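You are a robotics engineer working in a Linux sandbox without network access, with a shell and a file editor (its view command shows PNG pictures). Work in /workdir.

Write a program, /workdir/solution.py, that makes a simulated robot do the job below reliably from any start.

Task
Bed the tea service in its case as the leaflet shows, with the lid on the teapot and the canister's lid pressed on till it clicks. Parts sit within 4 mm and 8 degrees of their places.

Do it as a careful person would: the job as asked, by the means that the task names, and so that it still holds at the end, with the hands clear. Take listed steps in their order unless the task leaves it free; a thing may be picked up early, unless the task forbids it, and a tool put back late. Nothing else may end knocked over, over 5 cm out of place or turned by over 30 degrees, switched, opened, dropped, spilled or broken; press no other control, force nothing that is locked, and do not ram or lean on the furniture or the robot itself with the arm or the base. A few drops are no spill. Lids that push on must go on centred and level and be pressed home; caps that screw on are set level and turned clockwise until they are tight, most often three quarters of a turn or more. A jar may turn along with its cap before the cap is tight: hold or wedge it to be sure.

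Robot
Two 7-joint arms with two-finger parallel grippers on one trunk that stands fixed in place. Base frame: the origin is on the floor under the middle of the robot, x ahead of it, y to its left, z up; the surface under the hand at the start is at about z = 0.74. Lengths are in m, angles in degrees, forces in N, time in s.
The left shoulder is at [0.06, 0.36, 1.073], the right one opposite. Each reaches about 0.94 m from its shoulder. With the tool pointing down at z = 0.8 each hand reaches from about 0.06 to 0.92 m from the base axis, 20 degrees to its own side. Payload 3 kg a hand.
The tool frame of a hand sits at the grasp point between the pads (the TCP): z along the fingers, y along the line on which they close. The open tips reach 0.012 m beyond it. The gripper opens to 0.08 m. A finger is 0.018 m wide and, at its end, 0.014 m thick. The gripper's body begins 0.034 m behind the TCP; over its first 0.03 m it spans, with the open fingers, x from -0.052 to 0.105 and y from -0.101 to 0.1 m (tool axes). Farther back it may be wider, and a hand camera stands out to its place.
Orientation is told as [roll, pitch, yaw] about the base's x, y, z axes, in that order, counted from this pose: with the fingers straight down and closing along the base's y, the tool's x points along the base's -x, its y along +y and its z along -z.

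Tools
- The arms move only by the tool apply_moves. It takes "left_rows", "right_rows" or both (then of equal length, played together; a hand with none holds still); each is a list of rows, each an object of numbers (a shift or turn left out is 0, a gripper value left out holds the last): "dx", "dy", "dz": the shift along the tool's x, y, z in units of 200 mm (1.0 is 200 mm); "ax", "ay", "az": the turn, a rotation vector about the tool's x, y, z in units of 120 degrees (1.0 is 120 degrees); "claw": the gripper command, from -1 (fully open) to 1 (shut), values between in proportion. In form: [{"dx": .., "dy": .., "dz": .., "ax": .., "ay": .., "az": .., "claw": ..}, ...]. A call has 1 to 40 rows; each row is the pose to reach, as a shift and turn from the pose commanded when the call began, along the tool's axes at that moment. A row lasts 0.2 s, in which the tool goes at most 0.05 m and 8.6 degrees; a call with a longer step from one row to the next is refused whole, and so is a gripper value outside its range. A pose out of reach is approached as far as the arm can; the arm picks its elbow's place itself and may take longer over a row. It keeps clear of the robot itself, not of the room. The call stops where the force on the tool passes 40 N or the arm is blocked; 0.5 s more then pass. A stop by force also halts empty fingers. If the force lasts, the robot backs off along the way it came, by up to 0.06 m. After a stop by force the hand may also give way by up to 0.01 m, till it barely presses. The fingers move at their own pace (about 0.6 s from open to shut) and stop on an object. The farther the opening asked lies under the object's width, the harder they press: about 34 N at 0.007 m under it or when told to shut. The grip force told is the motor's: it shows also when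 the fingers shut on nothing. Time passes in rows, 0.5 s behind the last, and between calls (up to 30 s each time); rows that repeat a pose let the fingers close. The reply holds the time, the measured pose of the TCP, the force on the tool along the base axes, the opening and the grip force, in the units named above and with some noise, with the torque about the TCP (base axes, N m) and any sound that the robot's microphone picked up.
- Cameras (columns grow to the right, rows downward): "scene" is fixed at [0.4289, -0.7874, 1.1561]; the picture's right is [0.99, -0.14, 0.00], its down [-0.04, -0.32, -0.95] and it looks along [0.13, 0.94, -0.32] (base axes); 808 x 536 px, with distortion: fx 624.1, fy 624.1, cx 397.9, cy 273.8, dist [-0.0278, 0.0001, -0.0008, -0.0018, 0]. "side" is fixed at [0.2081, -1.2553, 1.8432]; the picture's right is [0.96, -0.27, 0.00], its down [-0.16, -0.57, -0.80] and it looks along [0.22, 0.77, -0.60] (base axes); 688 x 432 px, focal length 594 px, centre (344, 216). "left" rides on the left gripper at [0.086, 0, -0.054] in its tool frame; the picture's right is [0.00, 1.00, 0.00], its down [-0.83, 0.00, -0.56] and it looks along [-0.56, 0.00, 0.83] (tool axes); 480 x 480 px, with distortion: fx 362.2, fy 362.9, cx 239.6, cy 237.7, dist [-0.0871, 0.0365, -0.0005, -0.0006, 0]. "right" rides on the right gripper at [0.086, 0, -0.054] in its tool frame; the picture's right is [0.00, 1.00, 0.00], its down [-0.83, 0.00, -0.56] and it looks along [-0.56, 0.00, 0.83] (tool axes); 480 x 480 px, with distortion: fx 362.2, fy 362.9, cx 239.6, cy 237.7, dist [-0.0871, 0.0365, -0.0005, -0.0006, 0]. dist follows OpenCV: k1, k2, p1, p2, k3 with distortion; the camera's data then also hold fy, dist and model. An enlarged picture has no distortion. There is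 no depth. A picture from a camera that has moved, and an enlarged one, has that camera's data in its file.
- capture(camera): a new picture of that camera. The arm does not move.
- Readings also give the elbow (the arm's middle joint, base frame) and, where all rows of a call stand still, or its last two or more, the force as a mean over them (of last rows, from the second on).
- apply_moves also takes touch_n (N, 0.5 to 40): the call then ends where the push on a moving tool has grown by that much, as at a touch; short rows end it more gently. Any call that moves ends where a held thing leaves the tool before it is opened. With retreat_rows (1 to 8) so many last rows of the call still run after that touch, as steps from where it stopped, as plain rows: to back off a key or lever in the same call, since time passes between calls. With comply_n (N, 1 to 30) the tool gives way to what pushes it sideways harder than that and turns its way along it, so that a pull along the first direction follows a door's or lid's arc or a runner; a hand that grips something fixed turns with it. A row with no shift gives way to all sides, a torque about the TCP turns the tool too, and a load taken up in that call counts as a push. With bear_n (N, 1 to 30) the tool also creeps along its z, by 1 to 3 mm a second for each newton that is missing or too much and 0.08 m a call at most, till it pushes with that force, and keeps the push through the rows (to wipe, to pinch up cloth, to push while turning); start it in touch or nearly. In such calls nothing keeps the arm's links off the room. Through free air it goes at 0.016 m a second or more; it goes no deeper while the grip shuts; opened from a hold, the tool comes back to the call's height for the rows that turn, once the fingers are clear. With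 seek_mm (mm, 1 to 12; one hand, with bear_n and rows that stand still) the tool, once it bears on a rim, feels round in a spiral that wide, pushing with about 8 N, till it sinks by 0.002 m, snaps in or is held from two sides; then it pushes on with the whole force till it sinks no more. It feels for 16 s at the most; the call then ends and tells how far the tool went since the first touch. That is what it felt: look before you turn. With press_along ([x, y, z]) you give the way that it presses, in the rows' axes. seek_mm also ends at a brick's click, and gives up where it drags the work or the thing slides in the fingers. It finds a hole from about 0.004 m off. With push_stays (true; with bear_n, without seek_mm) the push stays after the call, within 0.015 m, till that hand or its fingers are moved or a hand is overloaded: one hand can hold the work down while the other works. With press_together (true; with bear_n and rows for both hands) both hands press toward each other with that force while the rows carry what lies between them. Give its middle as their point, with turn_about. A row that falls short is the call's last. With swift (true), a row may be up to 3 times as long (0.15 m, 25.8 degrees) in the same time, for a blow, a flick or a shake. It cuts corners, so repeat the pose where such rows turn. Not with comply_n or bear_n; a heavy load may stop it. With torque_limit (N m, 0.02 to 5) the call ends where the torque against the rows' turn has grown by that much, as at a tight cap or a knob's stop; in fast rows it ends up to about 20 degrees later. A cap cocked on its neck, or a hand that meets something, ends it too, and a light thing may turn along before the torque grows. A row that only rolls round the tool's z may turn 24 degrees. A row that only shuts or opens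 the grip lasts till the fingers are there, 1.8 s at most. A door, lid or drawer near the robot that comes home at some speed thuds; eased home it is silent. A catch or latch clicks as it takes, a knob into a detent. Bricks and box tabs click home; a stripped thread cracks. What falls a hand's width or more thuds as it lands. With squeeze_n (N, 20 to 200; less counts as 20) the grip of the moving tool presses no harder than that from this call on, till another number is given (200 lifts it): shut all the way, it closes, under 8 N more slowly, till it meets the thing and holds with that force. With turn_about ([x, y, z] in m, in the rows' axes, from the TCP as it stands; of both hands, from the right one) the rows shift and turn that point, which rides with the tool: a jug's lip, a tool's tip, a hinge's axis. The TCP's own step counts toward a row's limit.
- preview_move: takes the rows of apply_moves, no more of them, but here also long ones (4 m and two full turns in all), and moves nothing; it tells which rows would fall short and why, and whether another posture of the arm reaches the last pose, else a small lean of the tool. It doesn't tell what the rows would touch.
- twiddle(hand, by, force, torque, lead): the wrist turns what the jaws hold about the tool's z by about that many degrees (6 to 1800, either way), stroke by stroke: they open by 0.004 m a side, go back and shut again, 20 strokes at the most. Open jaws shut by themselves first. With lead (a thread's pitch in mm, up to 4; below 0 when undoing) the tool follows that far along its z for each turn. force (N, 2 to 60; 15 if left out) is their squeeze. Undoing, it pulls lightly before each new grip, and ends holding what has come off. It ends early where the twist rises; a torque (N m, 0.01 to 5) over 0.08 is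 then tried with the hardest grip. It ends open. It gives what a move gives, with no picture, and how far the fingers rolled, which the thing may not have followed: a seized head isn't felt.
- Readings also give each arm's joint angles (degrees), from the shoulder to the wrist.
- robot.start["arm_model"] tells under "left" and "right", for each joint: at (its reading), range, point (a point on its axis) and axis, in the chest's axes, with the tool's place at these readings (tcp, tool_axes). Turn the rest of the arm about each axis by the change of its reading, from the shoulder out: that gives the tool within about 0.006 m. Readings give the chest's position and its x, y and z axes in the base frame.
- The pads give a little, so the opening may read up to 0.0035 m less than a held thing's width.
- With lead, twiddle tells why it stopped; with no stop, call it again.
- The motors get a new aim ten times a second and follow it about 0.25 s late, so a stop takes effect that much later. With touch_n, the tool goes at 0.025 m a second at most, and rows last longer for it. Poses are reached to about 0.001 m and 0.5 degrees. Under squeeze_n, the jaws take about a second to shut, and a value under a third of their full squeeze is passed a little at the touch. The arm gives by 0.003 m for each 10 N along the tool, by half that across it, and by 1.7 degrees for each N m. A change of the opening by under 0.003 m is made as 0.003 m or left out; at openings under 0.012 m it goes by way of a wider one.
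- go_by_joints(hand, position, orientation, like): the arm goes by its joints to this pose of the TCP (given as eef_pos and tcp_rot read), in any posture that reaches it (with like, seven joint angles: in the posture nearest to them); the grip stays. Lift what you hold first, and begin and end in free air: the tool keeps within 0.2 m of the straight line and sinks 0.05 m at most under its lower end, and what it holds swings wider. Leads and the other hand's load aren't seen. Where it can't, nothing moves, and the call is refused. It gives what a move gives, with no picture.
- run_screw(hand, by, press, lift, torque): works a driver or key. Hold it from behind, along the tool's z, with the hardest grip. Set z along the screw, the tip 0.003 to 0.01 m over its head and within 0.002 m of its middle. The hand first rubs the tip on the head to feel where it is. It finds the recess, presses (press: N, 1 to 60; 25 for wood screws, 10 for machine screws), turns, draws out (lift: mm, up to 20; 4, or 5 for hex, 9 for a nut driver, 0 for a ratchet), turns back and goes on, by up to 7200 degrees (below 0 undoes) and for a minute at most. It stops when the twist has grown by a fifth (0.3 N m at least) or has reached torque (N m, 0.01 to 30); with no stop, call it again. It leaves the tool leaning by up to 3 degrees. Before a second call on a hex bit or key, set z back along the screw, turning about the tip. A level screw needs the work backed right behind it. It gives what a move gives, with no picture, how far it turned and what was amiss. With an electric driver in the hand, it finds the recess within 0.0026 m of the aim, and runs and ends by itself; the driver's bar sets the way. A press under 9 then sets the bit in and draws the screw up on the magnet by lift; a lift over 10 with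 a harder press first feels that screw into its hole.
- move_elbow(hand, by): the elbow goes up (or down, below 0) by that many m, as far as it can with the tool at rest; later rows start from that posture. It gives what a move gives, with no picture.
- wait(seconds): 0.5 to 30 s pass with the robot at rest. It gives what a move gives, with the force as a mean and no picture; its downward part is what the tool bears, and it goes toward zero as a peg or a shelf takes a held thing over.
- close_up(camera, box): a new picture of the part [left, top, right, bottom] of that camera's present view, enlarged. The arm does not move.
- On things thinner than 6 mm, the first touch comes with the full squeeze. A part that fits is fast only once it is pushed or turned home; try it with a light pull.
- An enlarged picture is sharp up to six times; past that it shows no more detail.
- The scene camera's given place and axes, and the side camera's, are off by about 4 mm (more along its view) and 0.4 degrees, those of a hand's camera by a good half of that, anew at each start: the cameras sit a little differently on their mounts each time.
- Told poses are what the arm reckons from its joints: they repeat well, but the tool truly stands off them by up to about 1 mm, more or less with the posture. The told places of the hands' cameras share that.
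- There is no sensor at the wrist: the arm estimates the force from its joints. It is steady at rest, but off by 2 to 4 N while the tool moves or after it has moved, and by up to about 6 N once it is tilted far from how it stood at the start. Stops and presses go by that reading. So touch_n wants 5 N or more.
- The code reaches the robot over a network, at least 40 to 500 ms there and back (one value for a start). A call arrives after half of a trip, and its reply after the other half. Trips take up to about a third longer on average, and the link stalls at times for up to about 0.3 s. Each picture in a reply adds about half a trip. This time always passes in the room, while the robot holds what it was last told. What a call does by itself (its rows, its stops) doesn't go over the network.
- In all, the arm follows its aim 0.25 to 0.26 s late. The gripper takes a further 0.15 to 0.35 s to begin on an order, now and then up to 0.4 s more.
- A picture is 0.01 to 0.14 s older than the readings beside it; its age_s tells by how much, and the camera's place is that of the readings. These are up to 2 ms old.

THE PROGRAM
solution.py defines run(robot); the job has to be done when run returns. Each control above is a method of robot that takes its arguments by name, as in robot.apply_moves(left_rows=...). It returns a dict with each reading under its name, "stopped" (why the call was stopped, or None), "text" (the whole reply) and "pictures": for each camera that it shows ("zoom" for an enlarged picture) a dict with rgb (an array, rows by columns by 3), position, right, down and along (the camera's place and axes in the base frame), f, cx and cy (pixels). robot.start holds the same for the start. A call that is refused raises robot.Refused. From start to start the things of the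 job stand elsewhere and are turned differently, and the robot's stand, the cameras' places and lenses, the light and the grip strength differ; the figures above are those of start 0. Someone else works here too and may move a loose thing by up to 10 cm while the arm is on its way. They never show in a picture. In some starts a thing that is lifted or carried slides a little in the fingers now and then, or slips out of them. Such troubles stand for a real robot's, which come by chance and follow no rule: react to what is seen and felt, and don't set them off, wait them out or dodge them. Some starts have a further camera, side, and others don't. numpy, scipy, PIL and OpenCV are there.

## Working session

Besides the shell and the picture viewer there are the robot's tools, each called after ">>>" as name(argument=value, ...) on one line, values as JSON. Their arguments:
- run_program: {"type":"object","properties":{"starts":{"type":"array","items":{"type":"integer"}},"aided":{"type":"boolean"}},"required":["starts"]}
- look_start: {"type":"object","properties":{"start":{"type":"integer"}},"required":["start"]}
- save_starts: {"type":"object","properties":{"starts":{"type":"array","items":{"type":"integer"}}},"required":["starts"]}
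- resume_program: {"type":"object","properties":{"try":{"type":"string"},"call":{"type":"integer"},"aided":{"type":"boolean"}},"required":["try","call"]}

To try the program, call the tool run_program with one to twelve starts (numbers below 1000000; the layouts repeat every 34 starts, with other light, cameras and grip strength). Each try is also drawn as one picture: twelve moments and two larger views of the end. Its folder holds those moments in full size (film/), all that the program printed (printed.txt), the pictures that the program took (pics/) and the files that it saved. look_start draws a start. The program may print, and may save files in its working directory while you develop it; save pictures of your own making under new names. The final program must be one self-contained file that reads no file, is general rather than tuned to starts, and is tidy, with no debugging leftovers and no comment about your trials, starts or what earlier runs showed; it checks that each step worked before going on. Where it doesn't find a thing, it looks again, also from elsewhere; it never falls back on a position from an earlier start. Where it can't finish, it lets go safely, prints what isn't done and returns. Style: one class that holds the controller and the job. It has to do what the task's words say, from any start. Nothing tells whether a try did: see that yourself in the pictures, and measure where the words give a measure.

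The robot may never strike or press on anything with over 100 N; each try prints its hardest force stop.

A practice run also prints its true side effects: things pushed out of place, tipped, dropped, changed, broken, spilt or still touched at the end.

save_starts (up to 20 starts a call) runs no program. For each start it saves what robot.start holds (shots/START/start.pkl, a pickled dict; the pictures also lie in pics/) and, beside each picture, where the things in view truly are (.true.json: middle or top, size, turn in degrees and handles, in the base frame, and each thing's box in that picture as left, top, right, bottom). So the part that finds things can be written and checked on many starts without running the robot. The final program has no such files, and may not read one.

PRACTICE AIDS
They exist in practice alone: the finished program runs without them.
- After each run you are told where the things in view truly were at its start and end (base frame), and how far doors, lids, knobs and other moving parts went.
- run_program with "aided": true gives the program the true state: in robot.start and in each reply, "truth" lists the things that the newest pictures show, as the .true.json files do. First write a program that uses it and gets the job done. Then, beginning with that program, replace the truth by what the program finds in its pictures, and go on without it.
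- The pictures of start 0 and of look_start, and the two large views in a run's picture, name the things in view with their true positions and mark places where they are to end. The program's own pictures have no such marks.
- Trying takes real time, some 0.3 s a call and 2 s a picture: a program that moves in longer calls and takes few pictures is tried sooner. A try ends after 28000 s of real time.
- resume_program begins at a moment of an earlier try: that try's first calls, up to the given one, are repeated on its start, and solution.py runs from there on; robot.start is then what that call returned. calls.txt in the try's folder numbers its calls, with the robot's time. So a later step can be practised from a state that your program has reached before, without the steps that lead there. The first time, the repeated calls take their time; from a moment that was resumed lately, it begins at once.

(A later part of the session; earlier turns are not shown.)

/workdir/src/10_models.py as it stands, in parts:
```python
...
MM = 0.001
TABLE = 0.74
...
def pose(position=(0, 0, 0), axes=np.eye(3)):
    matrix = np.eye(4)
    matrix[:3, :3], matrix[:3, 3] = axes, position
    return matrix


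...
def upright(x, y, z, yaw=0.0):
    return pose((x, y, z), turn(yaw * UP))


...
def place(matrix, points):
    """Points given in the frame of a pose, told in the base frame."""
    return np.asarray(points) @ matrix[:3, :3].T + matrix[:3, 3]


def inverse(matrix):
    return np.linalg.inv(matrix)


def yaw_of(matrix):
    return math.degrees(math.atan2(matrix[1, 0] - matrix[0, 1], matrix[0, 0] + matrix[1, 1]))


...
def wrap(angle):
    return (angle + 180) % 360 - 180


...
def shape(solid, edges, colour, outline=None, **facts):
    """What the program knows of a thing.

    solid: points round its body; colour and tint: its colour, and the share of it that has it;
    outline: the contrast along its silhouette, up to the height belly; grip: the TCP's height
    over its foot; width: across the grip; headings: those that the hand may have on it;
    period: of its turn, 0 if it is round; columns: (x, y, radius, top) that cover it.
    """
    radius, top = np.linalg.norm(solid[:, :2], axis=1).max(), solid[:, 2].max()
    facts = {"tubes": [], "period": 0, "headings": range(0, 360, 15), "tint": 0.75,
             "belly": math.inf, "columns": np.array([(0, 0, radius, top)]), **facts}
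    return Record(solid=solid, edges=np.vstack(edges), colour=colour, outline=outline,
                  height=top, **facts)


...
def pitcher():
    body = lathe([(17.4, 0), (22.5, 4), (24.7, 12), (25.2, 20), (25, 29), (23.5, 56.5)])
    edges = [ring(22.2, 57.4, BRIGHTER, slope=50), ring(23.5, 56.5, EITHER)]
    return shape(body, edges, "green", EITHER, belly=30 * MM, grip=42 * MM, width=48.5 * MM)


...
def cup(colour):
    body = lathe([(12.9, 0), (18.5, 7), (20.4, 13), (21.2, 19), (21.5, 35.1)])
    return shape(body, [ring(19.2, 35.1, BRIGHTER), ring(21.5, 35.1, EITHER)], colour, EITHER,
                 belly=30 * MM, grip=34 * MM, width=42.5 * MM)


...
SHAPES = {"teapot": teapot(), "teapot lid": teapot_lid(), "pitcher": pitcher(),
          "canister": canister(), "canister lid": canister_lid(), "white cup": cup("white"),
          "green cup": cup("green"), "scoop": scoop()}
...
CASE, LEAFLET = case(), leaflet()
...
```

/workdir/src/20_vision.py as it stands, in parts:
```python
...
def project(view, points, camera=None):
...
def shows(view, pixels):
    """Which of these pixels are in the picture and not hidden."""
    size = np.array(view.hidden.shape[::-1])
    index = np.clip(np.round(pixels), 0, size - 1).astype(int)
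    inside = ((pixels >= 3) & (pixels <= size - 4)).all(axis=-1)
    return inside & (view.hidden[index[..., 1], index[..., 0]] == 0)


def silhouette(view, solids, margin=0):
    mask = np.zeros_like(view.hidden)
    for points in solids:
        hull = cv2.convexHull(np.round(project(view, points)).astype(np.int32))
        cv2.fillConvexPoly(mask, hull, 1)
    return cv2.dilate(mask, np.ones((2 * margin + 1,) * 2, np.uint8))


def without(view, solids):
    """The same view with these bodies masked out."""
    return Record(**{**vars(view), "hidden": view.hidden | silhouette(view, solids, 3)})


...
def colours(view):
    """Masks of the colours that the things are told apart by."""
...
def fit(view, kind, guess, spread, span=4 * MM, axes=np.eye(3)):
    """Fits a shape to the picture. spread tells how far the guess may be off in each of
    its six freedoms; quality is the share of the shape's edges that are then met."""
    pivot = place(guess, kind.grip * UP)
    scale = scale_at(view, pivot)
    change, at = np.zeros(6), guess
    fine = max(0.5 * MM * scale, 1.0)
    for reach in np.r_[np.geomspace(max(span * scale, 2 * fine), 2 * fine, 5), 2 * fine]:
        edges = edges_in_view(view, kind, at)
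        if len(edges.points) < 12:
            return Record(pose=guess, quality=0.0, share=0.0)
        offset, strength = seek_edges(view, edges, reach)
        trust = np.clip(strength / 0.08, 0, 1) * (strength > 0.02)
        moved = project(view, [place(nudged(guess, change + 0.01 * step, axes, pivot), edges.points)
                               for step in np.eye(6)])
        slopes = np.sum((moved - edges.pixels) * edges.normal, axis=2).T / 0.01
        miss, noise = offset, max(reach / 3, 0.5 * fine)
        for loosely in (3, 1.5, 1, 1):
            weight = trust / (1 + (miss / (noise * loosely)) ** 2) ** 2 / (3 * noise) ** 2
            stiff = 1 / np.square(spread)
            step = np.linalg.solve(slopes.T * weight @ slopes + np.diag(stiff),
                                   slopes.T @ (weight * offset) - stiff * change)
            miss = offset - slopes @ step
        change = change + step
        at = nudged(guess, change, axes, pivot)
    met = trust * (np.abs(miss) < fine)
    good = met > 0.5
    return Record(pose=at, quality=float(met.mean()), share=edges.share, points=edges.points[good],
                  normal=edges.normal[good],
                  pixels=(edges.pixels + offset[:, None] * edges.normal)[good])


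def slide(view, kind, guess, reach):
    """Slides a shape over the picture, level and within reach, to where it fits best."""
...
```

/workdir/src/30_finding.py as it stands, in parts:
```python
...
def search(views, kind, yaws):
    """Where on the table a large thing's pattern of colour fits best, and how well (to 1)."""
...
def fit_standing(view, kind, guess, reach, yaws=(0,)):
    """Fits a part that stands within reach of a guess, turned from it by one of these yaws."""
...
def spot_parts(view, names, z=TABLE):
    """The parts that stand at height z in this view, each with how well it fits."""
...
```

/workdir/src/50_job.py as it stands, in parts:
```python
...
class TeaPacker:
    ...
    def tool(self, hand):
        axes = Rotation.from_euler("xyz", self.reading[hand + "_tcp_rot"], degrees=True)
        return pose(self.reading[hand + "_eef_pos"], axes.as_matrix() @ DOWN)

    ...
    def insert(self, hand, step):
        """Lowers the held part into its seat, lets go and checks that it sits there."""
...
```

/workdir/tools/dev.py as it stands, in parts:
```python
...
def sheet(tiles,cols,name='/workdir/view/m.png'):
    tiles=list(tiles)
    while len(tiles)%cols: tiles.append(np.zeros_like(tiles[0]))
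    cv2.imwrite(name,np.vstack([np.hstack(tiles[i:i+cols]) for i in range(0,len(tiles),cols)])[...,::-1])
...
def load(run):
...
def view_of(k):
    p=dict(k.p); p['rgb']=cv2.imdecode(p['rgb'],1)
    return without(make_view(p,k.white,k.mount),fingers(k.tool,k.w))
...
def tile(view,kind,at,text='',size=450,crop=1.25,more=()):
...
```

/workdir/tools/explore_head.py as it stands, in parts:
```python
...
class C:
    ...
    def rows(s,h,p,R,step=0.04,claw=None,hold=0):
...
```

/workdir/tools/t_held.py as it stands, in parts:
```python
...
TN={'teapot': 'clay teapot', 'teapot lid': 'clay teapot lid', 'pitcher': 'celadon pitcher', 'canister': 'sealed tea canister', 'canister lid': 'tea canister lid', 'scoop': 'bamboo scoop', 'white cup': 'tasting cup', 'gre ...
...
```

```bash
cd /workdir; python - <<'E'
p='src/20_vision.py'; s=open(p).read()
a='''            return Record(pose=guess, quality=0.0, share=0.0)'''
b='''            return Record(pose=guess, quality=0.0, share=0.0, limbs=0.0)'''
assert a in s; s=s.replace(a,b)
a='''    good = met > 0.5
    return Record(pose=at, quality=float(met.mean()), share=edges.share, points=edges.points[good],
                  normal=edges.normal[good],
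'''
b='''    good = met > 0.5
    on_limb = np.linalg.norm(edges.points[:, :2], axis=1) > kind.radius + 2 * MM
    return Record(pose=at, quality=float(met.mean()), share=edges.share,
                  limbs=float(met[on_limb].sum() / max(on_limb.sum(), 15)),
                  points=edges.points[good], normal=edges.normal[good],
'''
assert a in s; s=s.replace(a,b); open(p,'w').write(s)
p='src/10_models.py'; s=open(p).read()
s=s.replace("                  height=top, **facts)","                  radius=radius, height=top, **facts)"); open(p,'w').write(s)
E
cd tools; cat > t_pot.py <<'E'
from t_held import *
kind=SHAPES['teapot']; rows=[]; tiles=[]
for d in sorted(sum((glob.glob(f'/workdir/runs/{p}_*') for p in sys.argv[1:]),[])):
    L,K=load(d)
    for no,k in K.items():
        T=[t for t in k.truth if t['name']=='clay teapot']
        if not T or no>20 or T[0]['centre'][2]>.764: continue
        t=T[0]; at=upright(*t['centre'][:2],TABLE,t['yaw']); v=view_of(k)
        if not shows(v,project(v,place(at,[[0,0,.02]])))[0] and np.linalg.norm(k.tool[:2,3]-at[:2,3])>.02: continue
        _,g=slide(v,kind,at,10*MM); sp=(5,5,1,.5,.5,8)
        f=[fit(v,kind,g@upright(0,0,0,y),sp,3*MM) for y in(0,180)]
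        eye=place(inverse(at),v.camera[:3,3]); dist=np.linalg.norm(eye); side=abs(eye[1])/dist
        if f[0].share<.7: continue
        rows.append((dist,side,f[0].quality,f[1].quality,f[0].limbs,f[1].limbs,wrap(yaw_of(f[0].pose)-t['yaw']),d[-7:],no))
for lo,hi in((0,.15),(.15,.25),(.25,.4),(.4,1)):
  for s0,s1 in((0,.15),(.15,.35),(.35,1)):
    a=np.array([r[:7] for r in rows if lo<=r[0]<hi and s0<=r[1]<s1])
    if len(a): print(f'dist {lo}-{hi} side {s0}-{s1} n{len(a)} qlead min {np.min(a[:,2]-a[:,3]):.2f} limbs right min {a[:,4].min():.2f} mean {a[:,4].mean():.2f} wrong max {a[:,5].max():.2f} mean {a[:,5].mean():.2f} lead min {np.min(a[:,4]-a[:,5]):.2f} yaw err max {np.abs(a[:,6]).max():.1f} sd {a[:,6].std():.1f}')
E
python t_pot.py 009 010 011
```

```text
dist 0-0.15 side 0-0.15 n5 qlead min -0.00 limbs right min 0.00 mean 0.32 wrong max 0.30 mean 0.10 lead min -0.14 yaw err max 0.7 sd 0.4
dist 0-0.15 side 0.15-0.35 n2 qlead min 0.10 limbs right min 0.59 mean 0.67 wrong max 0.05 mean 0.04 lead min 0.56 yaw err max 0.4 sd 0.1
dist 0-0.15 side 0.35-1 n22 qlead min 0.07 limbs right min 0.45 mean 0.63 wrong max 0.13 mean 0.05 lead min 0.40 yaw err max 1.6 sd 0.8
dist 0.15-0.25 side 0-0.15 n4 qlead min 0.02 limbs right min 0.58 mean 0.81 wrong max 0.52 mean 0.37 lead min 0.06 yaw err max 0.5 sd 0.2
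dist 0.15-0.25 side 0.15-0.35 n15 qlead min 0.10 limbs right min 0.53 mean 0.58 wrong max 0.36 mean 0.21 lead min 0.24 yaw err max 0.7 sd 0.4
dist 0.25-0.4 side 0-0.15 n1 qlead min 0.04 limbs right min 0.85 mean 0.85 wrong max 0.78 mean 0.78 lead min 0.08 yaw err max 0.3 sd 0.0
dist 0.25-0.4 side 0.35-1 n1 qlead min 0.25 limbs right min 0.67 mean 0.67 wrong max 0.17 mean 0.17 lead min 0.50 yaw err max 0.3 sd 0.0
dist 0.4-1 side 0-0.15 n8 qlead min 0.00 limbs right min 0.64 mean 0.86 wrong max 0.83 mean 0.61 lead min 0.07 yaw err max 0.6 sd 0.3
dist 0.4-1 side 0.15-0.35 n14 qlead min 0.02 limbs right min 0.47 mean 0.72 wrong max 0.56 mean 0.33 lead min 0.10 yaw err max 0.6 sd 0.3
dist 0.4-1 side 0.35-1 n18 qlead min 0.08 limbs right min 0.59 mean 0.86 wrong max 0.35 mean 0.08 lead min 0.42 yaw err max 1.5 sd 0.7
```

```bash
cd /workdir; cat > tools/stats.py <<'E'
import re,sys,glob,numpy as np,collections
R=collections.defaultdict(list)
for d in sorted(sum((glob.glob(f'/workdir/runs/{int(a):03d}_*') for a in sys.argv[1:]),[])):
    prev=''
    for l in open(d+'/log.txt'):
        m=re.search(r'(follow_\w+): #(\d+) (\w+) ([a-z ]+) q([\d.]+).*?ERR(\[.*?\])',l)
        if m:
            e=np.array(eval(m.group(6)))
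            R[m.group(1),m.group(4)].append((float(m.group(5)),np.linalg.norm(e[:2]),abs(e[2]),d.split('start')[1]+'#'+m.group(2)))
for k in sorted(R):
    a=sorted(r for r in R[k] if r[1]<8)
    print(f'{k[0]:13} {k[1]:12} n{len(a):3} q',' '.join(f'{r[0]:.2f}({r[3]})' for r in a[:4]),'med',a[len(a)//2][0],'| xy max',round(max(r[1] for r in a),1),'z max',max(r[2] for r in a))
E
python tools/stats.py 11; grep take_stock runs/011_start17/log.txt | cut -c95-400; grep -h "touch_n': 7" runs/011_*/log.txt | grep -o "miss\[[^]]*\]" | awk -F, '{gsub("]","",$3); print int($3+0.5)}' | sort -n | uniq -c | tr '\n' ';'
```

```text
follow_bedded canister     n 36 q 0.49(11#50) 0.51(11#51) 0.52(26#34) 0.52(29#37) med 0.56 | xy max 1.8 z max 0.5
follow_bedded canister lid n 12 q 0.76(16#46) 0.79(11#52) 0.81(17#54) 0.81(4#39) med 0.87 | xy max 1.6 z max 0.7
follow_bedded green cup    n 24 q 0.86(11#74) 0.88(21#65) 0.88(16#58) 0.88(17#72) med 0.92 | xy max 2.1 z max 1.1
follow_bedded pitcher      n 12 q 0.68(11#35) 0.69(16#27) 0.69(26#27) 0.70(17#34) med 0.7 | xy max 1.5 z max 0.9
follow_bedded scoop        n 12 q 0.90(16#84) 0.91(29#77) 0.91(28#81) 0.91(4#72) med 0.92 | xy max 1.7 z max 0.3
follow_bedded teapot       n 39 q 0.08(28#31) 0.09(28#30) 0.13(28#28) 0.13(28#29) med 0.74 | xy max 4.2 z max 4.5
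follow_bedded teapot lid   n 12 q 0.32(28#33) 0.76(21#22) 0.77(11#25) 0.78(26#21) med 0.79 | xy max 2.0 z max 1.5
follow_bedded white cup    n 24 q 0.86(4#66) 0.90(17#60) 0.90(28#57) 0.91(5#65) med 0.93 | xy max 1.8 z max 1.0
follow_case   case         n366 q 0.68(4#72) 0.69(21#81) 0.87(28#69) 0.88(7#74) med 1.0 | xy max 2.5 z max 1.3
follow_held   canister     n 39 q 0.88(21#31) 0.88(14#39) 0.89(29#34) 0.90(17#42) med 0.95 | xy max 1.9 z max 1.7
follow_held   canister lid n 42 q 0.78(11#51) 0.79(11#46) 0.80(2#46) 0.80(11#50) med 0.94 | xy max 2.1 z max 0.8
follow_held   green cup    n 78 q 0.67(5#57) 0.71(26#55) 0.71(29#52) 0.72(14#63) med 0.83 | xy max 2.6 z max 0.9
follow_held   pitcher      n 44 q 0.72(14#24) 0.73(11#29) 0.74(5#25) 0.74(28#36) med 0.82 | xy max 2.4 z max 1.3
follow_held   scoop        n 46 q 0.62(2#78) 0.64(2#79) 0.73(16#78) 0.75(17#81) med 0.85 | xy max 1.9 z max 1.9
follow_held   teapot       n 41 q 0.46(4#13) 0.60(4#14) 0.61(5#15) 0.62(4#12) med 0.69 | xy max 2.2 z max 1.3
follow_held   teapot lid   n 43 q 0.49(11#22) 0.54(11#18) 0.55(14#19) 0.55(11#19) med 0.67 | xy max 2.3 z max 0.6
follow_held   white cup    n 80 q 0.62(17#57) 0.63(4#42) 0.64(14#51) 0.65(29#46) med 0.86 | xy max 2.3 z max 0.8
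follow_part   canister     n 35 q 0.61(17#39) 0.63(16#31) 0.64(14#32) 0.64(17#35) med 0.84 | xy max 2.8 z max 0.0
follow_part   canister lid n 30 q 0.69(11#47) 0.72(16#37) 0.74(16#41) 0.76(17#49) med 0.9 | xy max 2.5 z max 0.5
follow_part   green cup    n 55 q 0.77(11#66) 0.77(29#57) 0.78(17#68) 0.80(11#65) med 0.88 | xy max 3.0 z max 0.5
follow_part   pitcher      n 32 q 0.56(2#30) 0.57(11#30) 0.59(11#26) 0.63(26#22) med 0.78 | xy max 2.0 z max 0.0
follow_part   scoop        n 34 q 0.89(4#68) 0.92(17#80) 0.92(21#77) 0.93(2#77) med 0.96 | xy max 1.7 z max 0.0
follow_part   teapot       n 32 q 0.62(4#11) 0.64(21#11) 0.65(21#12) 0.67(7#12) med 0.73 | xy max 3.6 z max 0.5
follow_part   teapot lid   n 29 q 0.65(29#17) 0.67(11#17) 0.70(11#20) 0.70(21#17) med 0.75 | xy max 2.0 z max 0.5
follow_part   white cup    n 57 q 0.80(7#64) 0.82(2#71) 0.83(16#70) 0.83(5#61) med 0.94 | xy max 2.2 z max 0.5
] y-84.0 t0.0 white cup:0.91 white cup:0.90 teapot:0.85 canister lid:0.82 scoop:0.80 canister:0.74 teapot lid:0.66 green cup:0.57 green cup:0.46 missing ['pitcher']
] y-84.0 t0.0 white cup:0.91 white cup:0.90 teapot:0.85 canister lid:0.82 scoop:0.80 canister:0.74 teapot lid:0.66 green cup:0.59 green cup:0.57 missing ['pitcher']
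] y-84.0 t0.0 white cup:0.91 white cup:0.90 teapot:0.85 canister lid:0.82 scoop:0.80 canister:0.74 teapot lid:0.66 green cup:0.59 green cup:0.57 missing ['pitcher']
 y-84.0 t0.0 canister lid:0.93 white cup:0.91 white cup:0.90 scoop:0.87 teapot:0.85 canister:0.74 teapot lid:0.66 pitcher:0.60 green cup:0.59 green cup:0.59 missing []
      5 1;      9 2;     11 3;      7 8;      1 9;      1 16;
```

```bash
cd /workdir/tools; cat > /tmp/t.py <<'E'
import sys; sys.path.insert(0,'/workdir/tools')
from t_held import *
tiles=[]
for d in ('011_start17','010_start7','011_start28'):
  L,K=load('/workdir/runs/'+d)
  for no in range(8 if '17' in d else 4):
    k=K[no]; v=view_of(k); T=[t for t in k.truth if t['name']=='celadon pitcher']
    if not T: continue
    for p in spot_parts(v,['pitcher','green cup']):
        if p.name=='pitcher' and np.linalg.norm(p.pose[:2,3]-T[0]['centre'][:2])<.04:
            f=fit_standing(v,p.kind,p.pose,3*MM); inside=(silhouette(v,[place(f.pose,p.kind.solid)])>0)&(v.hidden==0); col=(colours(v)['green']&inside).sum()/inside.sum()
            tiles.append(tile(v,p.kind,p.pose,f'{d} #{no} sc{p.score:.2f}\nq{f.quality:.2f} col{col:.2f} sh{f.share:.2f}',size=300,crop=2))
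sheet(tiles,5)
E
python /tmp/t.py
```

```text
(no output)
```

View /workdir/view/m.png

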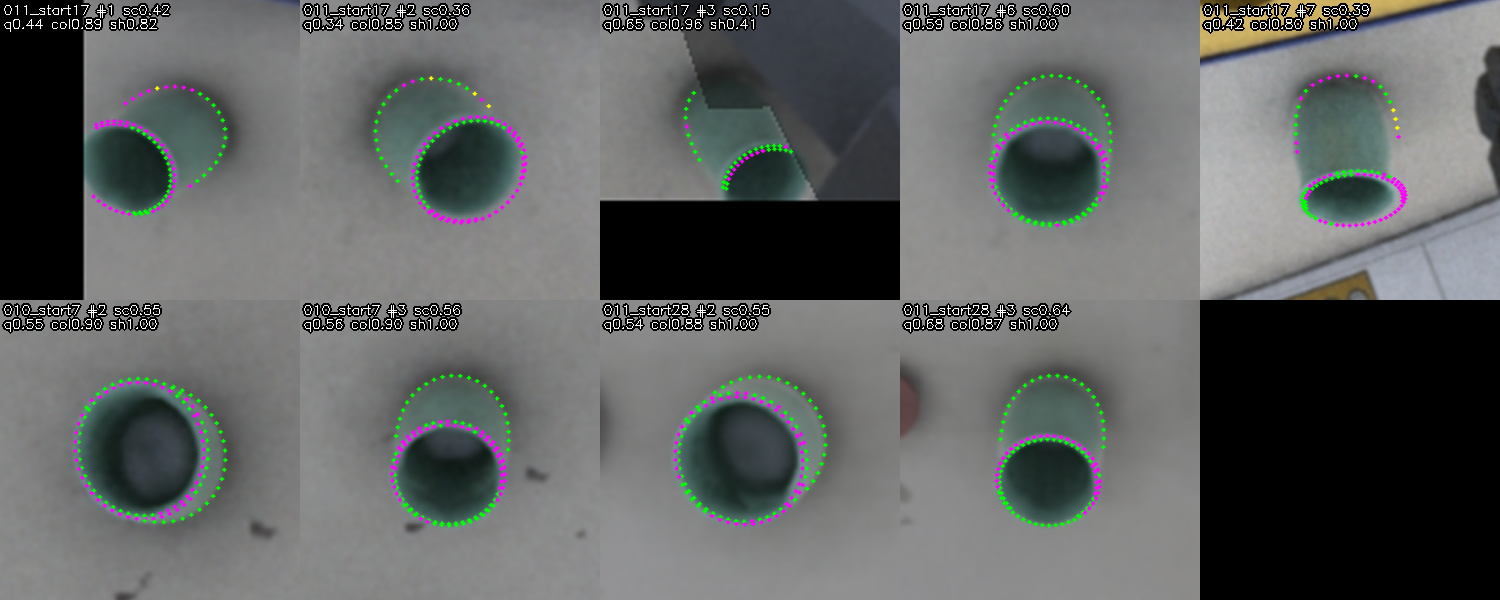

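```bash
cd /workdir/tools; cat > t_survey.py <<'E'
from t_held import *
import collections
R=collections.defaultdict(list); W=collections.defaultdict(list)
for d in sorted(sum((glob.glob(f'/workdir/runs/{p}_*') for p in sys.argv[1:]),[])):
    L,K=load(d); V=[view_of(K[i]) for i in range(4)]; truth={}
    for i in range(4):
        for t in K[i].truth: truth[t['name'],tuple(t['centre'])]=t
    _,case=search(V,CASE,range(0,360,6)); V=[without(v,[place(case,CASE.solid)]) for v in V]
    sc,leaf=search(V,LEAFLET,range(-135,-44,3))
    if sc>.25: V=[without(v,[place(leaf,LEAFLET.solid)]) for v in V]
    best=collections.defaultdict(float)
    for v in V:
        for p in spot_parts(v,SHAPES):
            t=min(truth.values(),key=lambda t:np.linalg.norm(p.pose[:2,3]-t['centre'][:2])); dist=np.linalg.norm(p.pose[:2,3]-t['centre'][:2])
            key=(t['name'],tuple(t['centre'])) if dist<.03 else ('none',0)
            best[key,p.name]=max(best[key,p.name],p.score)
    for key,t in truth.items():
        names=[n for n in SHAPES if TN[n]==key[0]]
        if not names: continue
        n=max(names,key=lambda n:best[key,n]); wrong=max((best[key,m],m) for m in SHAPES if m!=n)
        R[n].append((round(best[key,n],2),round(best[key,n]-wrong[0],2),wrong[1],d.split('start')[1]))
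    for m in SHAPES: W[m].append(round(best[('none',0),m],2))
for n in R: print(f'{n:12} low',[(r[0],r[3]) for r in sorted(R[n])[:4]],'lead',[(r[1],r[2],r[3]) for r in sorted(R[n],key=lambda r:r[1])[:2]],'ghost',max(W[n]))
E
python t_survey.py 010 011 & 
sleep 1; cd ..; cp src/10_models.py /tmp/m0.py; sed -i 's/edges = \[ring(22.2, 57.4, BRIGHTER, slope=50), ring(23.5, 56.5, EITHER)\]/edges = [ring(22.2, 57.4, BRIGHTER, slope=50), ring(23.5, 56.5, EITHER, 24)]/' src/10_models.py; sed -i 's/    fine = max(0.5 \* MM \* scale, 1.0)/    fine = max(0.5 * MM * scale, 1.3)/' src/20_vision.py; cd tools; python t_survey.py 010 011 > /tmp/b.txt; wait; echo; cat /tmp/b.txt
```

```text
teapot       low [(np.float64(0.71), '3'), (np.float64(0.8), '29'), (np.float64(0.84), '11'), (np.float64(0.84), '1')] lead [(np.float64(0.42), 'canister', '3'), (np.float64(0.45), 'canister', '29')] ghost 0.12
teapot lid   low [(np.float64(0.58), '4'), (np.float64(0.66), '17'), (np.float64(0.67), '2'), (np.float64(0.68), '5')] lead [(np.float64(0.26), 'canister', '4'), (np.float64(0.31), 'canister', '17')] ghost 0.0
pitcher      low [(np.float64(0.42), '17'), (np.float64(0.47), '6'), (np.float64(0.48), '29'), (np.float64(0.53), '1')] lead [(np.float64(0.04), 'green cup', '7'), (np.float64(0.07), 'green cup', '17')] ghost 0.08
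white cup    low [(np.float64(0.64), '11'), (np.float64(0.65), '11'), (np.float64(0.75), '1'), (np.float64(0.75), '3')] lead [(np.float64(0.64), 'teapot lid', '11'), (np.float64(0.65), 'teapot lid', '11')] ghost 0.2
green cup    low [(np.float64(0.46), '17'), (np.float64(0.55), '29'), (np.float64(0.57), '3'), (np.float64(0.57), '17')] lead [(np.float64(0.18), 'pitcher', '17'), (np.float64(0.32), 'pitcher', '29')] ghost 0.06
canister     low [(np.float64(0.58), '14'), (np.float64(0.63), '4'), (np.float64(0.64), '1'), (np.float64(0.69), '7')] lead [(np.float64(0.31), 'teapot lid', '14'), (np.float64(0.32), 'teapot lid', '4')] ghost 0.31
scoop        low [(np.float64(0.8), '17'), (np.float64(0.86), '7'), (np.float64(0.87), '21'), (np.float64(0.87), '6')] lead [(np.float64(0.51), 'canister lid', '17'), (np.float64(0.7), 'canister lid', '21')] ghost 0.07
canister lid low [(np.float64(0.82), '17'), (np.float64(0.86), '3'), (np.float64(0.9), '11'), (np.float64(0.92), '29')] lead [(np.float64(0.78), 'scoop', '17'), (np.float64(0.81), 'scoop', '3')] ghost 0.14

teapot       low [(np.float64(0.86), '29'), (np.float64(0.86), '3'), (np.float64(0.87), '11'), (np.float64(0.87), '1')] lead [(np.float64(0.44), 'canister', '29'), (np.float64(0.45), 'canister', '11')] ghost 0.12
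teapot lid   low [(np.float64(0.62), '4'), (np.float64(0.69), '17'), (np.float64(0.71), '29'), (np.float64(0.77), '26')] lead [(np.float64(0.22), 'canister', '4'), (np.float64(0.29), 'canister', '17')] ghost 0.0
pitcher      low [(np.float64(0.57), '29'), (np.float64(0.59), '17'), (np.float64(0.62), '16'), (np.float64(0.63), '1')] lead [(np.float64(0.15), 'green cup', '1'), (np.float64(0.15), 'green cup', '29')] ghost 0.07
white cup    low [(np.float64(0.67), '11'), (np.float64(0.67), '6'), (np.float64(0.69), '11'), (np.float64(0.71), '26')] lead [(np.float64(0.67), 'teapot lid', '6'), (np.float64(0.67), 'teapot lid', '11')] ghost 0.22
green cup    low [(np.float64(0.44), '17'), (np.float64(0.52), '14'), (np.float64(0.52), '29'), (np.float64(0.53), '5')] lead [(np.float64(0.16), 'pitcher', '17'), (np.float64(0.2), 'pitcher', '5')] ghost 0.07
canister     low [(np.float64(0.67), '14'), (np.float64(0.74), '3'), (np.float64(0.77), '7'), (np.float64(0.77), '28')] lead [(np.float64(0.37), 'teapot lid', '3'), (np.float64(0.37), 'teapot lid', '14')] ghost 0.36
scoop        low [(np.float64(0.77), '2'), (np.float64(0.79), '6'), (np.float64(0.8), '26'), (np.float64(0.81), '17')] lead [(np.float64(0.51), 'canister lid', '17'), (np.float64(0.61), 'canister lid', '26')] ghost 0.07
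canister lid low [(np.float64(0.87), '3'), (np.float64(0.92), '17'), (np.float64(0.92), '11'), (np.float64(0.93), '29')] lead [(np.float64(0.81), 'scoop', '3'), (np.float64(0.87), 'scoop', '17')] ghost 0.18
```

```bash
cd /workdir; sed -i 's/ring(21.5, 35.1, EITHER)\]/ring(21.5, 35.1, EITHER, 24)]/' src/10_models.py; sed -i 's/round(best\[key,n\],2),round(best\[key,n\]-wrong\[0\],2)/round(float(best[key,n]),2),round(float(best[key,n]-wrong[0]),2)/' tools/t_survey.py; cd tools; python t_survey.py 010 011 | grep -E "cup|pitch"; cat > /tmp/t.py <<'E'
import sys; sys.path.insert(0,'/workdir/tools')
from t_held import *
tiles=[]
for d in ('011_start17','011_start14','011_start29'):
  L,K=load('/workdir/runs/'+d)
  for no in range(4):
    k=K[no]; v=view_of(k); T=[t for t in k.truth if t['name']=='tasting cup']
    for p in spot_parts(v,['green cup']):
        if any(np.linalg.norm(p.pose[:2,3]-t['centre'][:2])<.03 for t in T) and .2<p.score<.7:
            f=fit_standing(v,p.kind,p.pose,3*MM); inside=(silhouette(v,[place(f.pose,p.kind.solid)])>0)&(v.hidden==0); col=(colours(v)['green']&inside).sum()/inside.sum()
            tiles.append(tile(v,p.kind,p.pose,f'{d} #{no} sc{p.score:.2f}\nq{f.quality:.2f} col{col:.2f} sh{f.share:.2f}',size=300,crop=2))
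sheet(tiles[:10],5)
E
python /tmp/t.py
```

```text
pitcher      low [(0.57, '29'), (0.59, '17'), (0.62, '16'), (0.63, '1')] lead [(0.19, 'green cup', '16'), (0.21, 'green cup', '21')] ghost 0.07
white cup    low [(0.79, '11'), (0.79, '26'), (0.79, '6'), (0.8, '29')] lead [(0.79, 'teapot lid', '6'), (0.79, 'teapot lid', '11')] ghost 0.22
green cup    low [(0.56, '17'), (0.65, '5'), (0.66, '4'), (0.66, '14')] lead [(0.28, 'pitcher', '17'), (0.32, 'pitcher', '4')] ghost 0.06
```

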